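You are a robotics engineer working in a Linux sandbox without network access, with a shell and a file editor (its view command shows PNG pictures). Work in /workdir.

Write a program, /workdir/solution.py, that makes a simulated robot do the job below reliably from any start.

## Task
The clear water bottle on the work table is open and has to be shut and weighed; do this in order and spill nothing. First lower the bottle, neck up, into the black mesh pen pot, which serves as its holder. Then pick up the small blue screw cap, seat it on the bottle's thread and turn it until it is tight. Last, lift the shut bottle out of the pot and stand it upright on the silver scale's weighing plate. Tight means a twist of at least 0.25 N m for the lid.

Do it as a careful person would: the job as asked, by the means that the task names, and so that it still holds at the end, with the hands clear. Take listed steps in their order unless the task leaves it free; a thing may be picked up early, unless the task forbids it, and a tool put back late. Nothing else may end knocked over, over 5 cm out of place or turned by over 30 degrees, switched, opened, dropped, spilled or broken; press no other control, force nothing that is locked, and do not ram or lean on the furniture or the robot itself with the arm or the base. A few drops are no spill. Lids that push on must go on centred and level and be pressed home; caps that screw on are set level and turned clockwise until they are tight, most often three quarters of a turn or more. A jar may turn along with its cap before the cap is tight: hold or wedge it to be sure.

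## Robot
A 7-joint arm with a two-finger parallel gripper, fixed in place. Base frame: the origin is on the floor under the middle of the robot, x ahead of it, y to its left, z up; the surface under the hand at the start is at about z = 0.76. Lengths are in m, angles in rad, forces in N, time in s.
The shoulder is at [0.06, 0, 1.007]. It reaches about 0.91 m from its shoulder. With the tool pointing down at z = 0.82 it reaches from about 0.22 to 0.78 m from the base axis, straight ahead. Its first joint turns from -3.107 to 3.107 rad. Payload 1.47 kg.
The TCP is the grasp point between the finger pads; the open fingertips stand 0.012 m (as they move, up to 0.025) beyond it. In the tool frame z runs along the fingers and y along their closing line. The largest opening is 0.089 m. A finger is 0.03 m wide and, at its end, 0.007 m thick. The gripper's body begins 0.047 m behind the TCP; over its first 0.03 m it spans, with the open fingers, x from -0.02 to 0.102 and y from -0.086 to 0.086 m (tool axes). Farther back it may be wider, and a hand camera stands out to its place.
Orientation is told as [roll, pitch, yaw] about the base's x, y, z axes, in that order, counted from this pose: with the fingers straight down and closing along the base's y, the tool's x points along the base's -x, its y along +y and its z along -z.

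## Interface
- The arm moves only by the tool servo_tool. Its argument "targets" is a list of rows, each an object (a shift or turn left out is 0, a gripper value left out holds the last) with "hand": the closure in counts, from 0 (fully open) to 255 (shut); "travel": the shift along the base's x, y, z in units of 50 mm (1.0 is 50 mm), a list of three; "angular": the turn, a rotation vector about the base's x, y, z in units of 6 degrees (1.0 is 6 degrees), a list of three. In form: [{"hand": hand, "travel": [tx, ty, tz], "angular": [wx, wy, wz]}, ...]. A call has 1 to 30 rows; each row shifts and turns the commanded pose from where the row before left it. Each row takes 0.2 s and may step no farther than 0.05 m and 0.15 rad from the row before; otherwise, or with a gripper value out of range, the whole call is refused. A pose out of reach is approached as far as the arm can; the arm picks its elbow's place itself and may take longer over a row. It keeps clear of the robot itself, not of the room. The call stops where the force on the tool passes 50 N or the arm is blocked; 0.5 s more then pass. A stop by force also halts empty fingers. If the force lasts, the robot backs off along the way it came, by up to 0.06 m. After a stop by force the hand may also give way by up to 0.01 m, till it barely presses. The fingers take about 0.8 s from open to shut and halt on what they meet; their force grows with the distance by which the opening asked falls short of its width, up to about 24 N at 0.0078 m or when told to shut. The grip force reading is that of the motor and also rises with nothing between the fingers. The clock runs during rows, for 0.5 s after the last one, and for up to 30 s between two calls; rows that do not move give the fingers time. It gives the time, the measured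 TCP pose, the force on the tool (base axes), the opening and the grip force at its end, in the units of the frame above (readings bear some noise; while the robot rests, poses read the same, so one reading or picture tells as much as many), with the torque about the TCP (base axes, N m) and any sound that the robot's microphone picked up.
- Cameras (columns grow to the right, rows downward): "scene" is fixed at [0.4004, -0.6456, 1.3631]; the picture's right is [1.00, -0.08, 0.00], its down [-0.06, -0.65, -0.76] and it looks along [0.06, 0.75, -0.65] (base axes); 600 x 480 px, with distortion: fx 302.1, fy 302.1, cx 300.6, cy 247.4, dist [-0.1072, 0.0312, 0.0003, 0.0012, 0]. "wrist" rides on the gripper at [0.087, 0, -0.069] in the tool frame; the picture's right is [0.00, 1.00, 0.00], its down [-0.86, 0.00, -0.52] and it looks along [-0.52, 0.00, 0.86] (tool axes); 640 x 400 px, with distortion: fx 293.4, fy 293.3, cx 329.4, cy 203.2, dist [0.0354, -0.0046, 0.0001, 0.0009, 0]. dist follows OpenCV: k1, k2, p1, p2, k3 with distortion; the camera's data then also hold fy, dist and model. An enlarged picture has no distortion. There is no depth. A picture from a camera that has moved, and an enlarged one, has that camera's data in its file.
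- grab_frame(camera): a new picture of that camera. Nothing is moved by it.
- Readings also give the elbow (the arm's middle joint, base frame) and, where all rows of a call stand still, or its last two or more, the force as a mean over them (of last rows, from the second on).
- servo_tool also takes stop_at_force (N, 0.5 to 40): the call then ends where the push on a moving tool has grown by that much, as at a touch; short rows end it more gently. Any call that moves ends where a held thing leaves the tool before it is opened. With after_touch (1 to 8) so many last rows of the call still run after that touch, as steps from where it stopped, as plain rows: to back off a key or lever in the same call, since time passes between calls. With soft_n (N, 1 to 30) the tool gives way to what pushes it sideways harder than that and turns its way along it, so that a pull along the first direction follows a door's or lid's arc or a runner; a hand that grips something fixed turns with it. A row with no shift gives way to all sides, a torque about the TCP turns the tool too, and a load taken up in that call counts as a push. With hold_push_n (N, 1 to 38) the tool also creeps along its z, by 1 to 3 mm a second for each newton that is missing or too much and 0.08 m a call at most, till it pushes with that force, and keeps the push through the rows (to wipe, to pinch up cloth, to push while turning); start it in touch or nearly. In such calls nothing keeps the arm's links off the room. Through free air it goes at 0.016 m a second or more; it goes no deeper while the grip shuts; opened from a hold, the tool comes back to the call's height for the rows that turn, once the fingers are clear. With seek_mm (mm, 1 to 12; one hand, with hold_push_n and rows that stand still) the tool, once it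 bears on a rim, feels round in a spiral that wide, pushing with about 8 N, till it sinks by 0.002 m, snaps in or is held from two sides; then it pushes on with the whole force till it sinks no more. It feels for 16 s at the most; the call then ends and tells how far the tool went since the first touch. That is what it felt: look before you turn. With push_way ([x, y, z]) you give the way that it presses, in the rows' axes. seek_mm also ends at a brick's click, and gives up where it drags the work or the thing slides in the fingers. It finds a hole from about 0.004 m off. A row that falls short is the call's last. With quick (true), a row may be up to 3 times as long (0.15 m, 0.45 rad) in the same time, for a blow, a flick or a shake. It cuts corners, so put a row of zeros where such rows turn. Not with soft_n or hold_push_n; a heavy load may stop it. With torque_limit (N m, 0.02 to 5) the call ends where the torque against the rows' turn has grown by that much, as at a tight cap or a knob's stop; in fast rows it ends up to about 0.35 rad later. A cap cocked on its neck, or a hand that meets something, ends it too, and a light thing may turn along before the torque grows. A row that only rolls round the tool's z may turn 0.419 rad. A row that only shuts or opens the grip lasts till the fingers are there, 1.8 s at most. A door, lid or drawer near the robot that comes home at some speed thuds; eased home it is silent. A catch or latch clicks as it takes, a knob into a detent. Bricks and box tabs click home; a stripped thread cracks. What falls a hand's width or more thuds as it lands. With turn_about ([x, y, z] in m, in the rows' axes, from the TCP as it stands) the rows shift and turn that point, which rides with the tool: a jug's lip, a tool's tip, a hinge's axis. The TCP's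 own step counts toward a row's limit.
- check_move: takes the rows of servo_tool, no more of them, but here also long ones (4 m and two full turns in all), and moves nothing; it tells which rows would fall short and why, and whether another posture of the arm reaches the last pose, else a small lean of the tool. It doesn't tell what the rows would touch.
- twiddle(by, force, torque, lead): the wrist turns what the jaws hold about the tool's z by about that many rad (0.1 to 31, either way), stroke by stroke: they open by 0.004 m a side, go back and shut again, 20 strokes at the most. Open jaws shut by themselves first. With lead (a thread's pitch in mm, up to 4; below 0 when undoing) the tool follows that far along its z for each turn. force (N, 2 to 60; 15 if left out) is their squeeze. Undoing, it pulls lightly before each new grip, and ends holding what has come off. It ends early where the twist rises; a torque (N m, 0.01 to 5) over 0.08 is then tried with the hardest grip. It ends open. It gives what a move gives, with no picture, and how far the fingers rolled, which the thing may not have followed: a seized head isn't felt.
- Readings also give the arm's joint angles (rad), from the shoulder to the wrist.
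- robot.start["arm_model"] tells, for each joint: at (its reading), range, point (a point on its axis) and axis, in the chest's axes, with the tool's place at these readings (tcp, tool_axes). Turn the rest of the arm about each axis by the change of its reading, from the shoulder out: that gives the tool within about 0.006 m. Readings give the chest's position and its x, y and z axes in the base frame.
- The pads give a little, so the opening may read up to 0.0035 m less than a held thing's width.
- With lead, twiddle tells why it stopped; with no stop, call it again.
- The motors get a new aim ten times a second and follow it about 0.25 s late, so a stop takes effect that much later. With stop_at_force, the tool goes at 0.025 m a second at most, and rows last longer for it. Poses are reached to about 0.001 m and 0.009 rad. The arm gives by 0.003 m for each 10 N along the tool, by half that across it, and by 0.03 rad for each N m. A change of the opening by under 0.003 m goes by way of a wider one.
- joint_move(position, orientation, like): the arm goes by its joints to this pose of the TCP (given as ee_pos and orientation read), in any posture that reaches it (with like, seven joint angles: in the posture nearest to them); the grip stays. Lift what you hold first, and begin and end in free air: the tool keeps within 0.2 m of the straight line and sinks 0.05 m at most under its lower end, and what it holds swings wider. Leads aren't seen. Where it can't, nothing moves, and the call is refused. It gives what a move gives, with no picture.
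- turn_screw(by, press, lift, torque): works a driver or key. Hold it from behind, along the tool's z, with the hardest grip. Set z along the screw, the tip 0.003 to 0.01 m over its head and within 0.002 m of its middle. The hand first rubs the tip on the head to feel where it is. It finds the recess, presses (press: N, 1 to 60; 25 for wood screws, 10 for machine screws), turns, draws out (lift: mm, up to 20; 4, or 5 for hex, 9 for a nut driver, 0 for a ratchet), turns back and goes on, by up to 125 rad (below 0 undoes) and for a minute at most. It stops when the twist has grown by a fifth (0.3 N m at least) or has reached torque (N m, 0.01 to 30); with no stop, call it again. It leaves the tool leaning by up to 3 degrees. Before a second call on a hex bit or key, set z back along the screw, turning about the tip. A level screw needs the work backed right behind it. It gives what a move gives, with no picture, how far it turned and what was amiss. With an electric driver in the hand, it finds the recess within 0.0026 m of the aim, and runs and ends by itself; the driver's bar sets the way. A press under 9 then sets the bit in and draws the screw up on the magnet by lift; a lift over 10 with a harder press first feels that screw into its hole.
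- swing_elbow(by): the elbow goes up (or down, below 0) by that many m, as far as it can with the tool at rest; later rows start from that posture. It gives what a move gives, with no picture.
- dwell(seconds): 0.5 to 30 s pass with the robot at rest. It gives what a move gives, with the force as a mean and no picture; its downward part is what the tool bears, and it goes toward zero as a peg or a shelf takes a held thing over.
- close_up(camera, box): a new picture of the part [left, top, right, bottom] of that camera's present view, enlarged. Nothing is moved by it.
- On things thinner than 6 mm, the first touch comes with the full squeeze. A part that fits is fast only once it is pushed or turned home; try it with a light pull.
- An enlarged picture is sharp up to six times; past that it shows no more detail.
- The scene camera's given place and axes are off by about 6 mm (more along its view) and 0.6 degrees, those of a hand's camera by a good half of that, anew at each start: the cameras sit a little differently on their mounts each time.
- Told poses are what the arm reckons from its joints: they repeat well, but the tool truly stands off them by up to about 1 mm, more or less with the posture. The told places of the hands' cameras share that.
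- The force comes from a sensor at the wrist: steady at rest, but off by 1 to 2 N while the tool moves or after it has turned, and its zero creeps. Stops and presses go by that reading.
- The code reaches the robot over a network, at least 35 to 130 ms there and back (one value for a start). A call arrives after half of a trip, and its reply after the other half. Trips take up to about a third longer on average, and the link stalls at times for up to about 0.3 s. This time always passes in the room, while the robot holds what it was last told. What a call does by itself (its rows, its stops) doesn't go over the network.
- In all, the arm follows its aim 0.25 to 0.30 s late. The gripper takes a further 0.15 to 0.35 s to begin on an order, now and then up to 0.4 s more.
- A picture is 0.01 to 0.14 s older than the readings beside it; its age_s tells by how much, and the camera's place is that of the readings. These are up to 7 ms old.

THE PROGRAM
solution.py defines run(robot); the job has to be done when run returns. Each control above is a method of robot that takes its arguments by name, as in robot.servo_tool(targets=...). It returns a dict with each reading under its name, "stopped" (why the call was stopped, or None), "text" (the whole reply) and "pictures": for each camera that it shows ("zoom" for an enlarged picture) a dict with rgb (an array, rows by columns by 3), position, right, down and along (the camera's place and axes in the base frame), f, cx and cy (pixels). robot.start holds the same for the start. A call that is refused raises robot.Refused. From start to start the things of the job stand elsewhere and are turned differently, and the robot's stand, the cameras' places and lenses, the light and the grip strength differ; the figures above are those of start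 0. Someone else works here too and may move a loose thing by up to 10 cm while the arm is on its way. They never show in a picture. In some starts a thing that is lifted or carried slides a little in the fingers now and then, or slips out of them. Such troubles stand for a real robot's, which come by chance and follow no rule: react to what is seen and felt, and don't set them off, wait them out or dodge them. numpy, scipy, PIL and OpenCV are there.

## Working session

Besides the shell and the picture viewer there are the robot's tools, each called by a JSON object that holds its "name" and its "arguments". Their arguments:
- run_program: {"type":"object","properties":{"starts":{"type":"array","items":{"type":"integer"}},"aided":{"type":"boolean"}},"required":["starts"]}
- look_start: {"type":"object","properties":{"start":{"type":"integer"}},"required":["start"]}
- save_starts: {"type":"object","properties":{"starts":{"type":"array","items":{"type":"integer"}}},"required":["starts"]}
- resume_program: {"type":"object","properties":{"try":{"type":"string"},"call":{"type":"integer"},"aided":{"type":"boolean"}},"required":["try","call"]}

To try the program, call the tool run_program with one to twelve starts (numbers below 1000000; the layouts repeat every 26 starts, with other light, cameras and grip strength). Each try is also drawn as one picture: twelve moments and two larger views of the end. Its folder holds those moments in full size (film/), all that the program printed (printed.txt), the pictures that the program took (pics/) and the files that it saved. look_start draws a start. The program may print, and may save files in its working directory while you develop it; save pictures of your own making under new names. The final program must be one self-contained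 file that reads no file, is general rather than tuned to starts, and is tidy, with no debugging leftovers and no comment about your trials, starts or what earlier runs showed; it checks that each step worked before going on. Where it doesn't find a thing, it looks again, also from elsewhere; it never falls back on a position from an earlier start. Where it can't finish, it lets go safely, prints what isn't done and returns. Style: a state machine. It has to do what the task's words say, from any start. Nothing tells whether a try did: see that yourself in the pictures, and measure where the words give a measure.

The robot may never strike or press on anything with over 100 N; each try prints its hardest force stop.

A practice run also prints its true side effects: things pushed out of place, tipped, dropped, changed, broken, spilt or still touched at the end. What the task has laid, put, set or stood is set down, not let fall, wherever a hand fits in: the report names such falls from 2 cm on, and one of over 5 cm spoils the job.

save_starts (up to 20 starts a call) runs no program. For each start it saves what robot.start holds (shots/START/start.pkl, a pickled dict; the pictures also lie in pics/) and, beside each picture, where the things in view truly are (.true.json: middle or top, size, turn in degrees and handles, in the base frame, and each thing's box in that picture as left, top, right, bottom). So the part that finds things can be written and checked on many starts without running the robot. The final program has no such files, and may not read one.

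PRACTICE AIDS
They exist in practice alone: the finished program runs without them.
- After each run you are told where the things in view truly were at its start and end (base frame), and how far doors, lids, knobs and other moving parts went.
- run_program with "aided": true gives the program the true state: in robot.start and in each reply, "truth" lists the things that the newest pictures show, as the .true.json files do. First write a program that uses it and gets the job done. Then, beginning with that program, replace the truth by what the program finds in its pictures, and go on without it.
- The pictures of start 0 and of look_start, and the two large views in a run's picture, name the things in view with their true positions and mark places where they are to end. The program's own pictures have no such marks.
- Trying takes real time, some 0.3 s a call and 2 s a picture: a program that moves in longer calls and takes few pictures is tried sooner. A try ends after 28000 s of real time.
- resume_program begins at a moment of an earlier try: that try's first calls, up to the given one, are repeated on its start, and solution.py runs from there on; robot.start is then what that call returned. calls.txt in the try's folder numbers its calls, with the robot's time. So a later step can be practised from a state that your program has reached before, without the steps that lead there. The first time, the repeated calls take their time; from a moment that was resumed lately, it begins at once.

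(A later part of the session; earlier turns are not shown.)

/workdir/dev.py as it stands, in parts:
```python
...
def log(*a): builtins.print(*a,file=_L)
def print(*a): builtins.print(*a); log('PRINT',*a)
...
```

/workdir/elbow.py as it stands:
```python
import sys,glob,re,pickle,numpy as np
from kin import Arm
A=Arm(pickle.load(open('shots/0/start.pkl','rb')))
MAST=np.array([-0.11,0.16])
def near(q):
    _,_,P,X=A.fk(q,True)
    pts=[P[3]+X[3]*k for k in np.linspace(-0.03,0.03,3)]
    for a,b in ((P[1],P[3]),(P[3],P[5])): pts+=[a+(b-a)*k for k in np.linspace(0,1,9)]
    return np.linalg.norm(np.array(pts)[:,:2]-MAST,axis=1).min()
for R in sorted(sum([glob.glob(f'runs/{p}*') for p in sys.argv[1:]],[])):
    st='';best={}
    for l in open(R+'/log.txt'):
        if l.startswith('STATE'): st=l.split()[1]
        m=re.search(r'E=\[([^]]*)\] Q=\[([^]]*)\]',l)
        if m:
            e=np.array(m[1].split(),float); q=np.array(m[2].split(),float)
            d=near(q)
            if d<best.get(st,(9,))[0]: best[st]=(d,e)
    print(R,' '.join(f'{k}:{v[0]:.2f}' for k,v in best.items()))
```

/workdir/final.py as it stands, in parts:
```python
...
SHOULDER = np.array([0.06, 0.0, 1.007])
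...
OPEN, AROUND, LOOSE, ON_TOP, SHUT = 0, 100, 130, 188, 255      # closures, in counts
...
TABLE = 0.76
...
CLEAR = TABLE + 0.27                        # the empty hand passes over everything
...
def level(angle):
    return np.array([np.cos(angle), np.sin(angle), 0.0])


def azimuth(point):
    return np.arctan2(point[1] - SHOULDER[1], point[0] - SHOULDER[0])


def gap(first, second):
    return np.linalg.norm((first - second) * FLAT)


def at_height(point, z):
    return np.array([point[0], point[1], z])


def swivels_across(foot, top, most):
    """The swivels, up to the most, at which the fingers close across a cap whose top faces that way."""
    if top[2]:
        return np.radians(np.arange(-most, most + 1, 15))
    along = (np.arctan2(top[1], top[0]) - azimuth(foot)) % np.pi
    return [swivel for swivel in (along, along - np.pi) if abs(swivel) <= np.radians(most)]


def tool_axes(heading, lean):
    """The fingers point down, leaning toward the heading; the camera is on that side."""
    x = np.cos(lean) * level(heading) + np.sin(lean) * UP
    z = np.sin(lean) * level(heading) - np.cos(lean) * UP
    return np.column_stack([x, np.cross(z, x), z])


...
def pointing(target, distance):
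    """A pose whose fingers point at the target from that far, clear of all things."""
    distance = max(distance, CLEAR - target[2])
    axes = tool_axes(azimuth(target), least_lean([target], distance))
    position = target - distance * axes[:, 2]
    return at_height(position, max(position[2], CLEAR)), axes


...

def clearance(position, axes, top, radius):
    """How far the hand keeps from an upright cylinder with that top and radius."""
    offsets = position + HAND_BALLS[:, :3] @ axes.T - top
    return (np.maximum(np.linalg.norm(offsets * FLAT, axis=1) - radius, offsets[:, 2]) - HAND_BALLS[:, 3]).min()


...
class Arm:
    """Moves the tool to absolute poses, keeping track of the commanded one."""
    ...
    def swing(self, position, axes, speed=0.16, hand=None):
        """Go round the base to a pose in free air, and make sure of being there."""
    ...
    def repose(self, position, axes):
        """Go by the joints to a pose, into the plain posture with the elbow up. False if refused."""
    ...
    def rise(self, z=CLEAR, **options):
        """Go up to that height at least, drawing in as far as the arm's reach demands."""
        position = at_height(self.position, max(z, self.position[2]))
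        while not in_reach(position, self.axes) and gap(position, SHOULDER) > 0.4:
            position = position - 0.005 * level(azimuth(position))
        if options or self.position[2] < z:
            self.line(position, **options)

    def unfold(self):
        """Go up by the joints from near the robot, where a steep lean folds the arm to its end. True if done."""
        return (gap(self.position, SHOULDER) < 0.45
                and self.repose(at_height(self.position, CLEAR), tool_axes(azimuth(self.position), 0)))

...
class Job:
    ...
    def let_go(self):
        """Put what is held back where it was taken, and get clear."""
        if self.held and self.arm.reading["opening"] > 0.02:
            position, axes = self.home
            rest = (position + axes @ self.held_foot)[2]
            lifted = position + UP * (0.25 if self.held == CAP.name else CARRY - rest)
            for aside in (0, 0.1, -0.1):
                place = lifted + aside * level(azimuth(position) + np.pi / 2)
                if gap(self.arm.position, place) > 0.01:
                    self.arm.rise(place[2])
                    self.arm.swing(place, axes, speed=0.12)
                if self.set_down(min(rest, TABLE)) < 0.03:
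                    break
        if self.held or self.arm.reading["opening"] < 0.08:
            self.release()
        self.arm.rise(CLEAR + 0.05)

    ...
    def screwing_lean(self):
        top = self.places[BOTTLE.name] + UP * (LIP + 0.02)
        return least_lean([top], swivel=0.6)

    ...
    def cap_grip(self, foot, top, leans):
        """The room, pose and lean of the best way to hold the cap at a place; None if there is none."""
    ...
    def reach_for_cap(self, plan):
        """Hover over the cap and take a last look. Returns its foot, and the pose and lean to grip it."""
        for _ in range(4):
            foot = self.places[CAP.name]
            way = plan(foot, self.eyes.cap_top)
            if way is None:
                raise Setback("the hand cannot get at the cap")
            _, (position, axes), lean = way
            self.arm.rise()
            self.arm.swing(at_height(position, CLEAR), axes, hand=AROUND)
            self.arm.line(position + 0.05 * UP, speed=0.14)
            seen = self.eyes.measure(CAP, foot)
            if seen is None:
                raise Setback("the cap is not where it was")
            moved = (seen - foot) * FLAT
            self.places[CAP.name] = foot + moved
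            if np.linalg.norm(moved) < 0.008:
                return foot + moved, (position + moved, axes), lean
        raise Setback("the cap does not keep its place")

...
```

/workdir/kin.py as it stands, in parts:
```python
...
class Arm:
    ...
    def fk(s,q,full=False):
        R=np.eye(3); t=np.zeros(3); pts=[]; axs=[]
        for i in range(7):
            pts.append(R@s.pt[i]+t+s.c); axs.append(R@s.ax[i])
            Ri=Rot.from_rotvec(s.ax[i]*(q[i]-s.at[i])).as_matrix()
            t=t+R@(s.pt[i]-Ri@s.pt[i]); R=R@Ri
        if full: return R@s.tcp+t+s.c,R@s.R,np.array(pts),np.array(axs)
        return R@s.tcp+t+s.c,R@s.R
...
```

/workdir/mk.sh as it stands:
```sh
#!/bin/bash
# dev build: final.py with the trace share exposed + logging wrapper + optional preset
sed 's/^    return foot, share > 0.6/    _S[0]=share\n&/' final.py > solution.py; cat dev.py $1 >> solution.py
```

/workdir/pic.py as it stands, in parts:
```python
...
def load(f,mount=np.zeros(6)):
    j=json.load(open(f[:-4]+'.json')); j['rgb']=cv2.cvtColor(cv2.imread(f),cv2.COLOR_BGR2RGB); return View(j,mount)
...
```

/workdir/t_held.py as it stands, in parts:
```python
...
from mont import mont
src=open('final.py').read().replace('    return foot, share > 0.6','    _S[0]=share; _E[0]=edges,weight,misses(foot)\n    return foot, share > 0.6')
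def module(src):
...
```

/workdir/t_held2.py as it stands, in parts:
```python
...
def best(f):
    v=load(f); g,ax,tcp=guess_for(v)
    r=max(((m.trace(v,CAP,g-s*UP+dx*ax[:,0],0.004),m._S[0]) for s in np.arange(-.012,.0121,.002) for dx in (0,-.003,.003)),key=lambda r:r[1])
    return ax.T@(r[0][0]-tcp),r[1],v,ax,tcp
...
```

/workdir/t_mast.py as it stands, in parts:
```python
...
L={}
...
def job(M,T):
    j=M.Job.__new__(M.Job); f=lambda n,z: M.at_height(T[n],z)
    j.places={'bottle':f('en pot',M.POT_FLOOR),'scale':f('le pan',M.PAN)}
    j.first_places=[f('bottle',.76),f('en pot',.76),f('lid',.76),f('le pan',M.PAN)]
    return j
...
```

View /workdir/v/mast2.png

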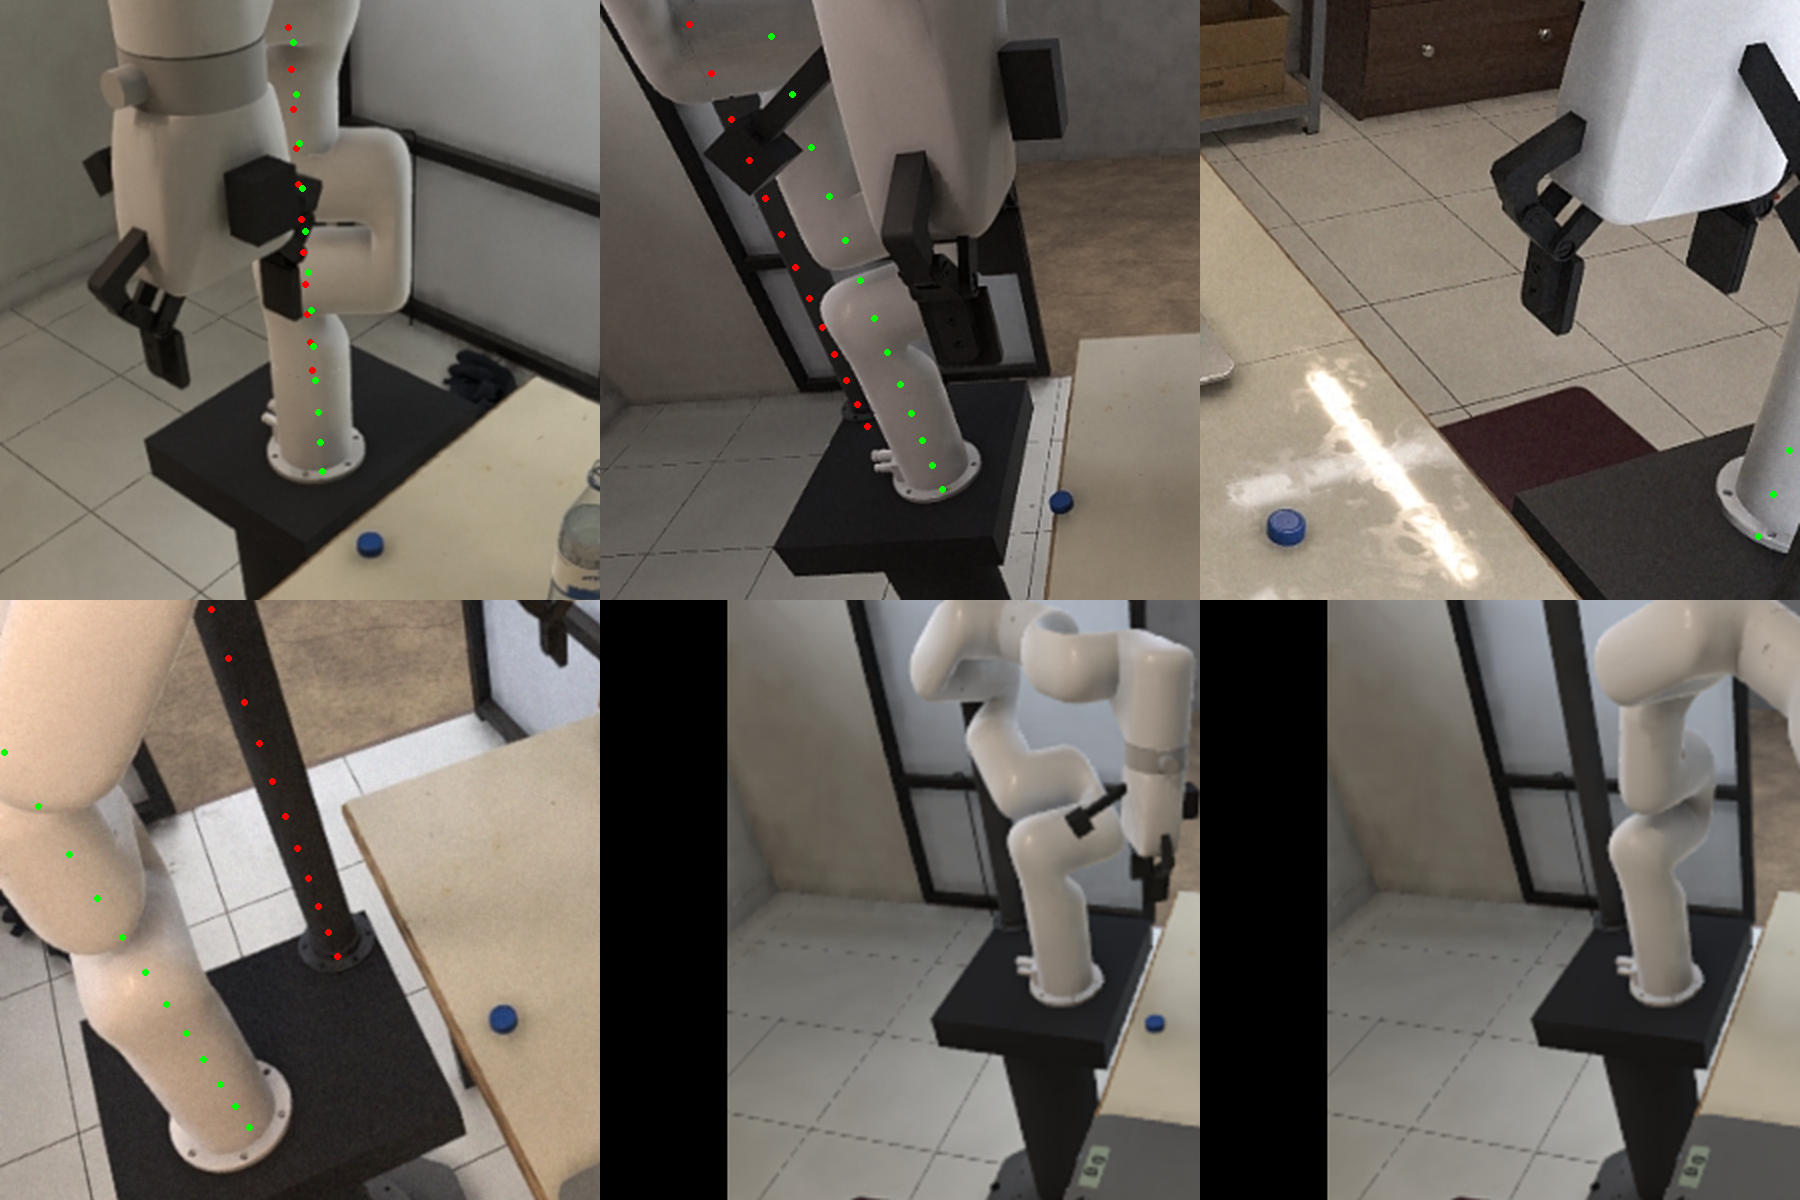

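```bash
cd /workdir && cat > t_near.py <<'E'
import sys,glob,re,pickle,numpy as np
from kin import Arm
import final as N
from scipy.spatial.transform import Rotation as Rot
from scipy.optimize import least_squares
from multiprocessing import Pool
A=Arm(pickle.load(open('shots/0/start.pkl','rb')))
MAST=np.array([-0.11,0.16])
def near(q):
    _,_,P,X=A.fk(q,True)
    pts=[P[3]+X[3]*k for k in np.linspace(-0.03,0.03,3)]
    for a,b in ((P[1],P[3]),(P[3],P[5])): pts+=[a+(b-a)*k for k in np.linspace(0,1,9)]
    return np.linalg.norm(np.array(pts)[:,:2]-MAST,axis=1).min()
def ik(p,ax):
    def f(q):
        t,R=A.fk(q); return np.r_[(t-p)*10,Rot.from_matrix(R@ax.T).as_rotvec(),0.1*q[2]]
    return least_squares(f,[N.azimuth(p),-0.5,0,2.2,0,1.2,0]).x
def one(R):
    st='';best={}
    for l in open(R+'/log.txt'):
        if l.startswith('STATE'): st=l.split()[1]
        m=re.search(r'p=\[([^]]*)\] o=\[([^]]*)\]',l)
        if m:
            p,o=(np.array(x.split(),float) for x in m.groups()); ax=Rot.from_euler('xyz',o).as_matrix()@N.TOOL_AT_ZERO
            if N.gap(p,N.SHOULDER)>0.45: continue
            d=near(ik(p,ax))
            if d<best.get(st,(0.12,))[0]: best[st]=(d,N.gap(p,N.SHOULDER),np.degrees(N.azimuth(p)),p[2],np.degrees(np.arccos(-ax[2,2])))
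    return f"L{int(R.split('start')[1])%26:2d} "+' | '.join(k+' %.2f (r%.2f az%.0f z%.2f l%.0f)'%v for k,v in best.items())
if __name__=='__main__':
    by={}
    for R in sorted(glob.glob('runs/0[2-5]*')):
        try: txt=open(R+'/log.txt').read()
        except Exception: continue
        if 'STATE calibrate' in txt and R[5:8] not in('058','035'): by[int(R.split('start')[1])%26]=R
    with Pool(4) as P: print('\n'.join(P.map(one,[by[k] for k in sorted(by)])))
E
python t_near.py; python - <<'E'
import t_mast,final as N,numpy as np
for s,T in sorted(t_mast.L.items()):
    if N.azimuth(T['lid'])<0.5: print(s,' '.join(f"{k} r{N.gap(v,N.SHOULDER):.2f} az{np.degrees(N.azimuth(v)):.0f}" for k,v in T.items()))
E
```

```text
L 0 survey 0.10 (r0.38 az-30 z1.28 l35) | take_cap 0.04 (r0.21 az-26 z1.03 l0)
L 1 
L 2 
L 3 survey 0.10 (r0.38 az-18 z1.28 l36)
L 4 survey 0.09 (r0.38 az-32 z1.28 l36)
L 5 
L 6 
L 7 
L 8 survey 0.10 (r0.38 az-28 z1.28 l35) | take_cap 0.07 (r0.26 az-23 z1.03 l0)
L 9 
L10 survey 0.09 (r0.38 az-31 z1.28 l36) | tip_cap 0.10 (r0.39 az-9 z0.80 l55)
L11 
L12 survey 0.10 (r0.38 az-39 z1.28 l35) | take_cap 0.03 (r0.21 az-30 z1.03 l0)
L13 
L14 
L15 
L16 
L17 survey 0.09 (r0.38 az-28 z1.28 l36) | take_cap 0.04 (r0.22 az-27 z1.03 l0)
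L18 survey 0.09 (r0.38 az-30 z1.28 l36) | take_cap 0.09 (r0.28 az-21 z1.03 l0)
L19 
L20 
L21 
L22 survey 0.10 (r0.38 az-27 z1.28 l36) | take_cap 0.09 (r0.27 az-21 z1.03 l0)
L23 survey 0.10 (r0.38 az-29 z1.28 l35)
L24 
L25 
0 bottle r0.47 az4 en pot r0.58 az-11 le pan r0.47 az-53 lid r0.22 az-27
3 bottle r0.53 az7 en pot r0.57 az-18 lid r0.34 az-17 le pan r0.56 az-43
4 bottle r0.54 az-0 en pot r0.69 az-12 le pan r0.64 az-50 lid r0.38 az-33
8 bottle r0.51 az8 en pot r0.51 az-13 le pan r0.50 az-49 lid r0.26 az-23
10 bottle r0.49 az7 en pot r0.54 az-23 le pan r0.62 az-49 lid r0.37 az-30
12 bottle r0.41 az-5 en pot r0.53 az-33 le pan r0.46 az-55 lid r0.21 az-29
17 bottle r0.51 az-9 en pot r0.50 az-23 le pan r0.47 az-53 lid r0.22 az-27
18 bottle r0.57 az-4 en pot r0.46 az-21 le pan r0.52 az-47 lid r0.28 az-21
22 bottle r0.53 az6 en pot r0.59 az-12 le pan r0.51 az-48 lid r0.27 az-21
23 bottle r0.52 az-2 en pot r0.53 az-13 le pan r0.60 az-47 lid r0.36 az-27
```

```bash
cd /workdir && cp final.py final_v9b.py && python - <<'E'
s=open('final.py').read()
def rep(a,b):
    global s
    assert s.count(a)==1,(s.count(a),a)
    s=s.replace(a,b)
rep('''def clearance(position, axes, top, radius):''','''def off_mast(position):
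    """That place for the TCP, moved outward if it is so near and high that the elbow swings back to the mast."""
    least = np.interp(position[2], (TABLE + 0.08, CLEAR + 0.05), (0.21, 0.34))
    return position + max(least - gap(position, SHOULDER), 0) * level(azimuth(position))


def clearance(position, axes, top, radius):''')
rep('''    return at_height(position, max(position[2], CLEAR)), axes
''','''    return off_mast(at_height(position, max(position[2], CLEAR))), axes
''')
rep('''        position = at_height(self.position, max(z, self.position[2]))
''','''        position = off_mast(at_height(self.position, max(z, self.position[2])))
''')
rep('''self.repose(at_height(self.position, CLEAR), tool_axes(azimuth(self.position), 0)))''','''self.repose(off_mast(at_height(self.position, CLEAR)), tool_axes(azimuth(self.position), 0)))''')
rep('''            self.arm.swing(at_height(position, CLEAR), axes, hand=AROUND)
''','''            self.arm.swing(off_mast(at_height(position, CLEAR)), axes, hand=AROUND)
''')
rep('''                place = lifted + aside * level(azimuth(position) + np.pi / 2)
''','''                place = off_mast(lifted + aside * level(azimuth(position) + np.pi / 2))
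''')
rep('''        return np.radians(np.arange(-most, most + 1, 15))
''','''        return np.radians(np.arange(most, -most - 1, -15))      # first those that take the elbow off the mast
''')
open('final.py','w').write(s)
E
python - <<'E'
import t_mast,final as N,final_v8 as O,numpy as np
for s,T in sorted(t_mast.L.items()):
    out=f"L{s} r{N.gap(T['lid'],N.SHOULDER):.3f}"
    for M in (O,N):
        j=t_mast.job(M,T); f=M.at_height(T['lid'],.76)
        g=j.cap_grip(f,M.UP,j.screwing_lean()+np.radians([0,6,12])); ax=g[1][1]
        out+=f" | lean {np.degrees(g[2]):.0f} sw {(np.degrees(np.arctan2(ax[1,0],ax[0,0])-M.azimuth(f))+180)%360-180:.0f}"
    p=N.at_height(g[1][0],N.CLEAR); print(out,'shift %.3f'%np.linalg.norm(N.off_mast(p)-p))
E
```

```text
L0 r0.219 | lean 0 sw 0 | lean 0 sw 0 shift 0.094
L1 r0.320 | lean 0 sw 0 | lean 0 sw 0 shift 0.000
L2 r0.293 | lean 0 sw 0 | lean 0 sw 0 shift 0.020
L3 r0.335 | lean 0 sw 0 | lean 0 sw 0 shift 0.000
L4 r0.383 | lean 10 sw 0 | lean 10 sw 0 shift 0.000
L5 r0.445 | lean 22 sw 0 | lean 22 sw 0 shift 0.000
L6 r0.327 | lean 0 sw 0 | lean 0 sw 0 shift 0.000
L7 r0.363 | lean 6 sw 0 | lean 6 sw 0 shift 0.000
L8 r0.261 | lean 0 sw 0 | lean 0 sw 0 shift 0.052
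L9 r0.299 | lean 0 sw 0 | lean 0 sw 0 shift 0.014
L10 r0.370 | lean 0 sw 0 | lean 0 sw 0 shift 0.000
L11 r0.388 | lean 0 sw 15 | lean 0 sw 15 shift 0.000
L12 r0.205 | lean 6 sw -105 | lean 6 sw 105 shift 0.108
L13 r0.522 | lean 0 sw -30 | lean 0 sw -30 shift 0.000
L14 r0.311 | lean 2 sw 0 | lean 2 sw 0 shift 0.002
L15 r0.457 | lean 12 sw 75 | lean 12 sw 75 shift 0.000
L16 r0.341 | lean 0 sw 0 | lean 0 sw 0 shift 0.000
L17 r0.220 | lean 0 sw 0 | lean 0 sw 0 shift 0.093
L18 r0.280 | lean 0 sw -15 | lean 0 sw 15 shift 0.032
L19 r0.358 | lean 0 sw 0 | lean 0 sw 0 shift 0.000
L20 r0.473 | lean 26 sw 0 | lean 26 sw 0 shift 0.000
L21 r0.343 | lean 0 sw 0 | lean 0 sw 0 shift 0.000
L22 r0.275 | lean 0 sw 0 | lean 0 sw 0 shift 0.038
L23 r0.358 | lean 0 sw 0 | lean 0 sw 0 shift 0.000
L24 r0.326 | lean 0 sw 0 | lean 0 sw 0 shift 0.000
L25 r0.444 | lean 12 sw 0 | lean 12 sw 0 shift 0.000
```

```bash
cd /workdir && ./mk.sh && python -c "print([s%26 for s in (4992,5000,5004,5009,5010)])" && python -m pyflakes final.py; awk 'length>120' final.py
```

```text
[0, 8, 12, 17, 18]
python3.13: No module named pyflakes
```

{"name": "run_program", "arguments": {"starts": [4992,5000,5004,5009,5010], "aided": true}}

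```text
start 4992: the program ran to its end; ended at 295 s after 208 calls; force stops 0; side effects: none; picture: runs/062_start4992/film.png
truly, at the start (base frame, m): water bottle middle [0.528, 0.033, 0.866], turned -120.0 degrees; pen pot middle [0.628, -0.111, 0.809], turned -57.0 degrees; kitchen scale pan top [0.343, -0.38, 0.778], turned -90.0 degrees; lid middle [0.255, -0.1, 0.766], turned -90.0 degrees
truly, at the end (base frame, m): water bottle middle [0.343, -0.377, 0.884], turned 138.0 degrees; pen pot middle [0.631, -0.111, 0.809], turned -62.0 degrees; kitchen scale pan top [0.343, -0.38, 0.778], turned -90.0 degrees; lid middle [0.343, -0.377, 0.988], turned 89.0 degrees; kitchen scale middle [0.325, -0.38, 0.769], turned -90.0 degrees; kitchen scale tare button middle [0.239, -0.435, 0.779], slid to -0.0 (shut 0.0, open 0.002)
truly, parts that move: kraft box right lip tab turns from 90 (shut) to 0 (open) degrees: 90 at the start, 90 to 90 on the way, 90 at the end; kraft box right lid flap turns from 90 (shut) to 0 (open) degrees: 77 at the start, 77 to 77 on the way, 77 at the end; kraft box lid turns from 90 (shut) to 0 (open) degrees: 90.6 at the start, 90.6 to 90.6 on the way, 90.6 at the end; kraft box lid lip turns from 90 (shut) to 0 (open) degrees: 79 at the start, 79 to 79 on the way, 79 at the end; kraft box right side wall turns from 90 (shut) to 0 (open) degrees: 90 at the start, 90 to 90 on the way, 90 at the end; kraft box front wall turns from 90 (shut) to 0 (open) degrees: 90.5 at the start, 90.5 to 90.5 on the way, 90.5 at the end; kraft box left lip tab turns from 90 (shut) to 0 (open) degrees: 90 at the start, 90 to 90 on the way, 90 at the end; kraft box left lid flap turns from 90 (shut) to 0 (open) degrees: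 77 at the start, 77 to 77 on the way, 77 at the end
seat_cap: stopped in row 12: the held thing left the tool; the commanded pose is now the measured one
Done: the bottle is shut tight and stands on the scale.

start 5000: the program ran to its end; ended at 178 s after 135 calls; force stops 0; side effects: none; picture: runs/062_start5000/film.png
truly, at the start (base frame, m): water bottle middle [0.564, 0.067, 0.866], turned 104.0 degrees; pen pot middle [0.552, -0.117, 0.809], turned -69.0 degrees; kitchen scale pan top [0.389, -0.38, 0.778], turned -90.0 degrees; kraft box lid lip middle [0.618, 0.18, 0.824], turned to 79.0 degrees (shut 90.0, open 0.0); kraft box lid middle [0.68, 0.18, 0.843], turned to 90.6 degrees (shut 90.0, open 0.0); kraft box front wall middle [0.624, 0.18, 0.801], turned to 90.5 degrees (shut 90.0, open 0.0); kraft box left lid flap middle [0.68, 0.272, 0.827], turned to 77.0 degrees (shut 90.0, open 0.0); kraft box right lid flap middle [0.68, 0.087, 0.827], turned to 77.0 degrees (shut 90.0, open 0.0); kraft box right side wall middle [0.681, 0.094, 0.801], turned to 90.0 degrees (shut 90.0, open 0.0)
truly, at the end (base frame, m): water bottle middle [0.39, -0.38, 0.884], turned 33.0 degrees; pen pot middle [0.554, -0.119, 0.809], turned -72.0 degrees; lid middle [0.39, -0.38, 0.988], turned 35.0 degrees; kitchen scale middle [0.371, -0.38, 0.769], turned -90.0 degrees; kitchen scale tare button middle [0.285, -0.435, 0.779], slid to -0.0 (shut 0.0, open 0.002); top blank left front flap middle [0.505, -0.638, 0.783], turned to -0.0 degrees (shut 90.0, open 0.0); third blank left front flap middle [0.507, -0.637, 0.781], turned to -0.0 degrees (shut 90.0, open 0.0); fourth blank left front flap middle [0.506, -0.637, 0.781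], turned to -0.0 degrees (shut 90.0, open 0.0); eleventh blank left front flap middle [0.507, -0.63, 0.775], turned to -0.0 degrees (shut 90.0, open 0.0); sixth blank left front flap middle [0.506, -0.636, 0.779], turned to -0.0 degrees (shut 90.0, open 0.0); nineteenth blank left front flap middle [0.507, -0.623, 0.769], turned to -0.0 degrees (shut 90.0, open 0.0); seventh blank left front flap middle [0.507, -0.635, 0.778], turned to -0.0 degrees (shut 90.0, open 0.0); thirteenth blank left front flap middle [0.507, -0.63, 0.774], turned to -0.0 degrees (shut 90.0, open 0.0); twenty-sixth blank left front flap middle [0.506, -0.616, 0.763], turned to 0.0 degrees (shut 90.0, open 0.0); twenty-ninth blank left front flap middle [0.497, -0.617, 0.761], turned to 0.0 degrees (shut 90.0, open 0.0); bottom blank left front flap middle [0.497, -0.617, 0.76], turned to 0.0 degrees (shut 90.0, open 0.0)
truly, parts that move: kraft box lid lip turns from 90 (shut) to 0 (open) degrees: 79 at the start, 79 to 79 on the way, 79 at the end; kraft box lid turns from 90 (shut) to 0 (open) degrees: 90.6 at the start, 90.6 to 90.6 on the way, 90.6 at the end; kraft box front wall turns from 90 (shut) to 0 (open) degrees: 90.5 at the start, 90.5 to 90.5 on the way, 90.5 at the end; kraft box left lid flap turns from 90 (shut) to 0 (open) degrees: 77 at the start, 77 to 77 on the way, 77 at the end; kraft box right lid flap turns from 90 (shut) to 0 (open) degrees: 77 at the start, 77 to 77 on the way, 77 at the end; kraft box right side wall turns from 90 (shut) to 0 (open) degrees: 90 at the start, 90 to 90 on the way, 90 at the end; kraft box right lip tab turns from 90 (shut) to 0 (open) degrees: 90 at the start, 90 to 90 on the way, 90 at the end; kraft box left lip tab turns from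 90 (shut) to 0 (open) degrees: 90 at the start, 90 to 90 on the way, 90 at the end
Done: the bottle is shut tight and stands on the scale.

start 5004: the program ran to its end; ended at 213 s after 158 calls; force stops 0; side effects: none; picture: runs/062_start5004/film.png
truly, at the start (base frame, m): water bottle middle [0.472, -0.037, 0.866], turned 69.0 degrees; pen pot middle [0.505, -0.288, 0.809], turned -82.0 degrees; kitchen scale pan top [0.327, -0.38, 0.778], turned -90.0 degrees; kitchen scale middle [0.309, -0.38, 0.769], turned -90.0 degrees
truly, at the end (base frame, m): water bottle middle [0.325, -0.378, 0.884], turned 8.0 degrees; pen pot middle [0.506, -0.288, 0.809], turned -84.0 degrees; kitchen scale pan top [0.327, -0.38, 0.778], turned -90.0 degrees; lid middle [0.325, -0.378, 0.988], turned 25.0 degrees; kitchen scale middle [0.309, -0.38, 0.769], turned -90.0 degrees; kitchen scale tare button middle [0.223, -0.435, 0.779], slid to -0.0 (shut 0.0, open 0.002)
truly, parts that move: kraft box right lip tab turns from 90 (shut) to 0 (open) degrees: 90 at the start, 90 to 90 on the way, 90 at the end; kraft box right lid flap turns from 90 (shut) to 0 (open) degrees: 77 at the start, 77 to 77 on the way, 77 at the end; kraft box right side wall turns from 90 (shut) to 0 (open) degrees: 90 at the start, 90 to 90 on the way, 90 at the end; kraft box lid lip turns from 90 (shut) to 0 (open) degrees: 79 at the start, 79 to 79 on the way, 79 at the end; kraft box lid turns from 90 (shut) to 0 (open) degrees: 90.6 at the start, 90.6 to 90.6 on the way, 90.6 at the end; kraft box front wall turns from 90 (shut) to 0 (open) degrees: 90.5 at the start, 90.5 to 90.5 on the way, 90.5 at the end; kraft box left lid flap turns from 90 (shut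) to 0 (open) degrees: 77 at the start, 77 to 77 on the way, 77 at the end; kraft box left lip tab turns from 90 (shut) to 0 (open) degrees: 90 at the start, 90 to 90 on the way, 90 at the end
take_cap: stopped in row 1: the held thing left the tool; the commanded pose is now the measured one
Done: the bottle is shut tight and stands on the scale.

start 5009: the program ran to its end; ended at 181 s after 135 calls; force stops 0; side effects: none; picture: runs/062_start5009/film.png
truly, at the start (base frame, m): water bottle middle [0.566, -0.078, 0.866], turned -40.0 degrees; pen pot middle [0.522, -0.196, 0.809], turned -19.0 degrees; kitchen scale pan top [0.344, -0.38, 0.778], turned -90.0 degrees; kitchen scale middle [0.326, -0.38, 0.769], turned -90.0 degrees; kitchen scale tare button middle [0.24, -0.435, 0.779], slid to -0.0 (shut 0.0, open 0.002); lid middle [0.256, -0.1, 0.766], turned -90.0 degrees
truly, at the end (base frame, m): water bottle middle [0.343, -0.38, 0.884], turned -108.0 degrees; pen pot middle [0.522, -0.197, 0.809], turned -21.0 degrees; lid middle [0.343, -0.38, 0.988], turned 30.0 degrees; kitchen scale middle [0.326, -0.38, 0.769], turned -90.0 degrees; kitchen scale tare button middle [0.24, -0.435, 0.779], slid to -0.0 (shut 0.0, open 0.002); top blank left front flap middle [0.505, -0.638, 0.783], turned to -0.0 degrees (shut 90.0, open 0.0); eleventh blank left front flap middle [0.507, -0.63, 0.775], turned to -0.0 degrees (shut 90.0, open 0.0); twenty-ninth blank left front flap middle [0.497, -0.617, 0.761], turned to 0.0 degrees (shut 90.0, open 0.0); nineteenth blank left front flap middle [0.507, -0.623, 0.769], turned to -0.0 degrees (shut 90.0, open 0.0); twenty-sixth blank left front flap middle [0.506, -0.616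, 0.763], turned to 0.0 degrees (shut 90.0, open 0.0)
truly, parts that move: kitchen scale tare button slides from 0 (shut) to 2 (open) mm: -0 at the start, -0 to -0 on the way, -0 at the end; kraft box right lid flap turns from 90 (shut) to 0 (open) degrees: 77 at the start, 77 to 77 on the way, 77 at the end; kraft box right lip tab turns from 90 (shut) to 0 (open) degrees: 90 at the start, 90 to 90 on the way, 90 at the end; kraft box right side wall turns from 90 (shut) to 0 (open) degrees: 90 at the start, 90 to 90 on the way, 90 at the end; kraft box right back flap turns from 90 (shut) to 0 (open) degrees: 94 at the start, 94 to 94 on the way, 94 at the end; kraft box lid turns from 90 (shut) to 0 (open) degrees: 90.6 at the start, 90.6 to 90.6 on the way, 90.6 at the end; kraft box lid lip turns from 90 (shut) to 0 (open) degrees: 79 at the start, 79 to 79 on the way, 79 at the end; kraft box front wall turns from 90 (shut) to 0 (open) degrees: 90.5 at the start, 90.5 to 90.5 on the way, 90.5 at the end
Done: the bottle is shut tight and stands on the scale.

start 5010: the program ran to its end; ended at 177 s after 133 calls; force stops 0; side effects: none; picture: runs/062_start5010/film.png
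truly, at the start (base frame, m): water bottle middle [0.633, -0.044, 0.866], turned 81.0 degrees; pen pot middle [0.49, -0.163, 0.809], turned 129.0 degrees; kitchen scale pan top [0.41, -0.38, 0.778], turned -90.0 degrees; kraft box right lip tab middle [0.655, 0.092, 0.821], turned to 90.0 degrees (shut 90.0, open 0.0); kraft box lid lip middle [0.639, 0.18, 0.824], turned to 79.0 degrees (shut 90.0, open 0.0); kraft box right lid flap middle [0.701, 0.087, 0.827], turned to 77.0 degrees (shut 90.0, open 0.0); kraft box lid middle [0.701, 0.18, 0.843], turned to 90.6 degrees (shut 90.0, open 0.0); kraft box front wall middle [0.645, 0.18, 0.801], turned to 90.5 degrees (shut 90.0, open 0.0); kraft box right side wall middle [0.702, 0.094, 0.801], turned to 90.0 degrees (shut 90.0, open 0.0); lid middle [0.322, -0.1, 0.766], turned -90.0 degrees
truly, at the end (base frame, m): water bottle middle [0.412, -0.382, 0.884], turned 22.0 degrees; pen pot middle [0.492, -0.163, 0.809], turned 127.0 degrees; lid middle [0.412, -0.382, 0.988], turned 21.0 degrees; kitchen scale middle [0.392, -0.38, 0.769], turned -90.0 degrees; kitchen scale tare button middle [0.306, -0.435, 0.779], slid to -0.0 (shut 0.0, open 0.002); top blank left front flap middle [0.505, -0.638, 0.783], turned to -0.0 degrees (shut 90.0, open 0.0); eleventh blank left front flap middle [0.507, -0.63, 0.775], turned to -0.0 degrees (shut 90.0, open 0.0); nineteenth blank left front flap middle [0.507, -0.623, 0.769], turned to -0.0 degrees (shut 90.0, open 0.0); twenty-sixth blank left front flap middle [0.506, -0.616, 0.763], turned to 0.0 degrees (shut 90.0, open 0.0); twenty-second blank left front flap middle [0.508, -0.62, 0.767], turned to -0.0 degrees (shut 90.0, open 0.0); twenty-ninth blank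 left front flap middle [0.497, -0.617, 0.761], turned to 0.0 degrees (shut 90.0, open 0.0)
truly, parts that move: kraft box right lip tab turns from 90 (shut) to 0 (open) degrees: 90 at the start, 90 to 90 on the way, 90 at the end; kraft box lid lip turns from 90 (shut) to 0 (open) degrees: 79 at the start, 79 to 79 on the way, 79 at the end; kraft box right lid flap turns from 90 (shut) to 0 (open) degrees: 77 at the start, 77 to 77 on the way, 77 at the end; kraft box lid turns from 90 (shut) to 0 (open) degrees: 90.6 at the start, 90.6 to 90.6 on the way, 90.6 at the end; kraft box front wall turns from 90 (shut) to 0 (open) degrees: 90.5 at the start, 90.5 to 90.5 on the way, 90.5 at the end; kraft box right side wall turns from 90 (shut) to 0 (open) degrees: 90 at the start, 90 to 90 on the way, 90 at the end; kraft box left lid flap turns from 90 (shut) to 0 (open) degrees: 77 at the start, 77 to 77 on the way, 77 at the end; kraft box right front flap turns from 90 (shut) to 0 (open) degrees: 90 at the start, 90 to 90 on the way, 90 at the end
Done: the bottle is shut tight and stands on the scale.
```

```bash
cd /workdir; python summ.py 062 | cut -c1-260; python elbow.py 062; awk '/STATE take_cap/{f=1} f{print; n++} n>34{exit}' runs/062_start5004/log.txt | grep -v "trace\|spot" | cut -c1-260
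```

```text
062   4992 L 0 t=294 F=27 turn 248+11 pot 3mm -5° pan [  0   3 106] t0 seats 0 {'tighten': 2, 'seat_cap': 2, 'take_cap': 3} | seat_cap: the held thing left the tool 
062   5000 L 8 t=178 F=30 turn 248+14 pot 3mm -3° pan [  1   0 106] t0 seats 1  |  
062   5004 L12 t=213 F=27 turn 248+13 pot 1mm -2° pan [ -2   2 106] t0 seats 1 {'take_cap': 2} | take_cap: the held thing left the tool 
062   5009 L17 t=181 F=27 turn 245+16 pot 1mm -2° pan [ -1   0 106] t0 seats 1  |  
062   5010 L18 t=177 F=27 turn 247+12 pot 2mm -2° pan [  2  -2 106] t0 seats 1  |  
runs/062_start4992 survey:0.09 calibrate:0.23 take_bottle:0.23 into_pot:0.23 take_cap:0.07 seat_cap:0.23 recover:0.23 review_neck:0.23 move_cap:0.16 start_thread:0.23 run_down:0.23 tighten:0.23 take_shut_bottle:0.23 onto_scale:0.23 check:0.23
runs/062_start5000 survey:0.09 calibrate:0.23 take_bottle:0.23 into_pot:0.23 take_cap:0.12 seat_cap:0.23 start_thread:0.23 run_down:0.23 tighten:0.23 take_shut_bottle:0.23 onto_scale:0.23 check:0.23
runs/062_start5004 survey:0.09 calibrate:0.19 take_bottle:0.19 into_pot:0.23 take_cap:0.11 recover:0.18 seat_cap:0.23 start_thread:0.23 run_down:0.23 tighten:0.23 take_shut_bottle:0.23 onto_scale:0.23 check:0.23
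runs/062_start5009 survey:0.09 calibrate:0.23 take_bottle:0.23 into_pot:0.23 take_cap:0.07 seat_cap:0.23 start_thread:0.23 run_down:0.23 tighten:0.23 take_shut_bottle:0.23 onto_scale:0.23 check:0.23
runs/062_start5010 survey:0.10 calibrate:0.23 take_bottle:0.23 into_pot:0.23 take_cap:0.12 seat_cap:0.23 start_thread:0.23 run_down:0.23 tighten:0.23 take_shut_bottle:0.23 onto_scale:0.23 check:0.23
STATE take_cap
  45 servo n8  t=59 p=[ 0.3362 -0.1461  1.0298] o=[ 0.002 -0.002  2.656] F=[ 0.2 -0.3  0. ] T=[0.04 0.02 0.  ] w=0.0888 g=0.1 E=[-0.039  0.058  1.282] Q=[-0.52 -0.57  0.03  2.38  0.01  1.34 -0.01]
  48 servo n20  t=64 p=[ 0.3321 -0.1538  1.0301] o=[ 0.     0.108 -1.555] F=[0.3 0.6 0.2] T=[-0.08  0.04  0.  ] w=0.054 g=0.0 E=[-0.061 -0.016  1.278] Q=[-0.04 -0.58 -0.42  2.33 -0.13  1.4  -1.96]
  49 servo n8  t=66 p=[ 0.238  -0.1002  0.8387] o=[ 0.     0.108 -1.557] F=[0.2 0.4 0.2] T=[-0.06  0.01  0.  ] w=0.054 g=0.2 E=[-0.126  0.019  1.239] Q=[-0.23 -0.83 -0.47  3.05 -0.3   0.96 -1.94]
  52 servo n2  t=67 p=[ 0.238  -0.0995  0.8087] o=[-0.002  0.108 -1.557] F=[0.1 0.7 0.1] T=[-0.08  0.02 -0.01] w=0.054 g=0.0 E=[-0.098  0.01   1.259] Q=[-0.22 -0.71 -0.51  3.09 -0.34  0.79 -1.95]
  53 servo n3 {'stop_at_force': 4.0} t=68 p=[ 0.2377 -0.0999  0.7886] o=[-0.002  0.108 -1.557] F=[-0.1  0.   0.1] T=[ 0.   -0.01 -0.01] w=0.0536 g=0.0 E=[-0.071  0.001  1.274] Q=[-0.21 -0.6  -0.55  3.11 -0.35  0.67 -1.96]
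  54 dwell n0  t=70 p=[ 0.2377 -0.0998  0.7885] o=[ 0.     0.108 -1.557] F=[0. 0. 0.] T=[0.   0.01 0.  ] w=0.054 g=0.0 E=[-0.072  0.001  1.274] Q=[-0.22 -0.6  -0.54  3.11 -0.35  0.67 -1.96]
  55 servo n1  t=72 p=[ 0.2377 -0.0998  0.7886] o=[ 0.     0.108 -1.557] F=[0.1 0.  0.1] T=[-0.01  0.01  0.  ] w=0.0312 g=27.9 E=[-0.072  0.001  1.274] Q=[-0.22 -0.6  -0.54  3.11 -0.35  0.67 -1.96]
      TRUE lid [0.238, -0.1, 0.767] y-90.0 t0
    held cap seen [-1.8888 -0.4555 28.4021] believed [-1.9774  0.6644 28.4526]
  58 servo n4  t=73 p=[ 0.2384 -0.1     0.8185] o=[-0.002  0.108 -1.557] F=[ 0.4 -0.1 -0.1] T=[0.01 0.05 0.  ] w=0.0312 g=27.9 E=[-0.109  0.013  1.252] Q=[-0.23 -0.76 -0.5   3.08 -0.33  0.85 -1.95]
      TRUE lid [0.238, -0.1, 0.796] y-90.0 t0
  59 servo n7  t=75 p=[ 0.349  -0.1779  0.8186] o=[-0.002  0.108 -1.557] F=[ 0.   0.  -0.1] T=[0. 0. 0.] w=0.0 g=22.5 E=[ 0.059 -0.034  1.303] Q=[ 0.08 -0.15 -0.69  2.64 -0.01  0.68 -2.17]
      TRUE lid [0.327, -0.163, 0.766] y-103.0 t0
  60 servo n12  t=76 p=[ 0.3486 -0.1774  0.8187] o=[-0.002  0.108 -1.557] F=[-0.3 -0.1  0.2] T=[-0.01 -0.03 -0.02] w=0.0 g=22.9 E=[ 0.058 -0.034  1.303] Q=[ 0.08 -0.15 -0.69  2.65 -0.02  0.68 -2.17] stopped in row 1: the held thing left the tool; the commanded
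PRINT take_cap: stopped in row 1: the held thing left the tool; the commanded pose is now the measured one
STATE recover
  61 servo n1  t=77 p=[ 0.3487 -0.1777  0.8188] o=[-0.002  0.108 -1.557] F=[ 0.  -0.1 -0.1] T=[ 0.01  0.   -0.01] w=0.054 g=0.0 E=[ 0.058 -0.034  1.303] Q=[ 0.08 -0.15 -0.69  2.65 -0.02  0.68 -2.17]
  62 servo n4  t=79 p=[ 0.3481 -0.1775  0.8584] o=[ 0.     0.108 -1.557] F=[ 0.  -0.1 -0.2] T=[0.   0.01 0.  ] w=0.054 g=0.0 E=[ 0.021 -0.033  1.3  ] Q=[ 0.04 -0.28 -0.65  2.61 -0.11  0.82 -2.09]
  63 servo n9  t=81 p=[ 0.3487 -0.1777  1.03  ] o=[ 0.     0.106 -1.557] F=[-0.1 -0.1 -0.4] T=[ 0.02 -0.01 -0.01] w=0.0888 g=0.2 E=[-0.04  -0.027  1.286] Q=[ 0.02 -0.5  -0.51  2.26 -0.14  1.38 -1.99]
  64 servo n3  t=82 p=[ 0.3499 -0.1788  1.0798] o=[ 0.     0.106 -1.557] F=[-0.1  0.  -0.1] T=[ 0.   -0.02  0.  ] w=0.0888 g=0.1 E=[-0.035 -0.028  1.288] Q=[ 0.03 -0.49 -0.49  2.11 -0.13  1.51 -1.98]
STATE survey
  65 joint n0  t=86 p=[ 0.3624 -0.2297  1.2802] o=[-0.003  0.621  2.491] F=[-0.7 -0.4  0.2] T=[ 0.06 -0.07  0.07] w=0.0888 g=0.0 E=[-0.052  0.078  1.272] Q=[-0.61 -0.65 -0.02  1.96 -0.02  1.21  0.02]
  67 servo n5  t=87 p=[ 0.4231 -0.113   1.2807] o=[0.005 0.621 2.843] F=[-0.7 -0.6 -0.1] T=[ 0.07 -0.09  0.08] w=0.0888 g=0.0 E=[-0.06   0.064  1.272] Q=[-0.46 -0.65  0.09  1.95  0.1   1.22 -0.08]
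```

```bash
cd /workdir && cp final.py final_v9.py && cp final.py solution.py && python - <<'E'
import ast,re
s=open('solution.py').read(); t=ast.parse(s)
names=[n.name for n in ast.walk(t) if isinstance(n,(ast.FunctionDef,ast.ClassDef))]
names+=[x.id for n in t.body if isinstance(n,ast.Assign) for tg in n.targets for x in ast.walk(tg) if isinstance(x,ast.Name)]
names+=[a.asname or a.name for n in t.body if isinstance(n,(ast.Import,ast.ImportFrom)) for a in n.names]
print('used once:',[n for n in names if len(re.findall(r'\b'+n+r'\b',s))<2]); print('open/truth:',re.findall(r'open\(|truth|pickle',s)); print(len(s.split('\n')))
E
```

```text
used once: []
open/truth: []
1249
```

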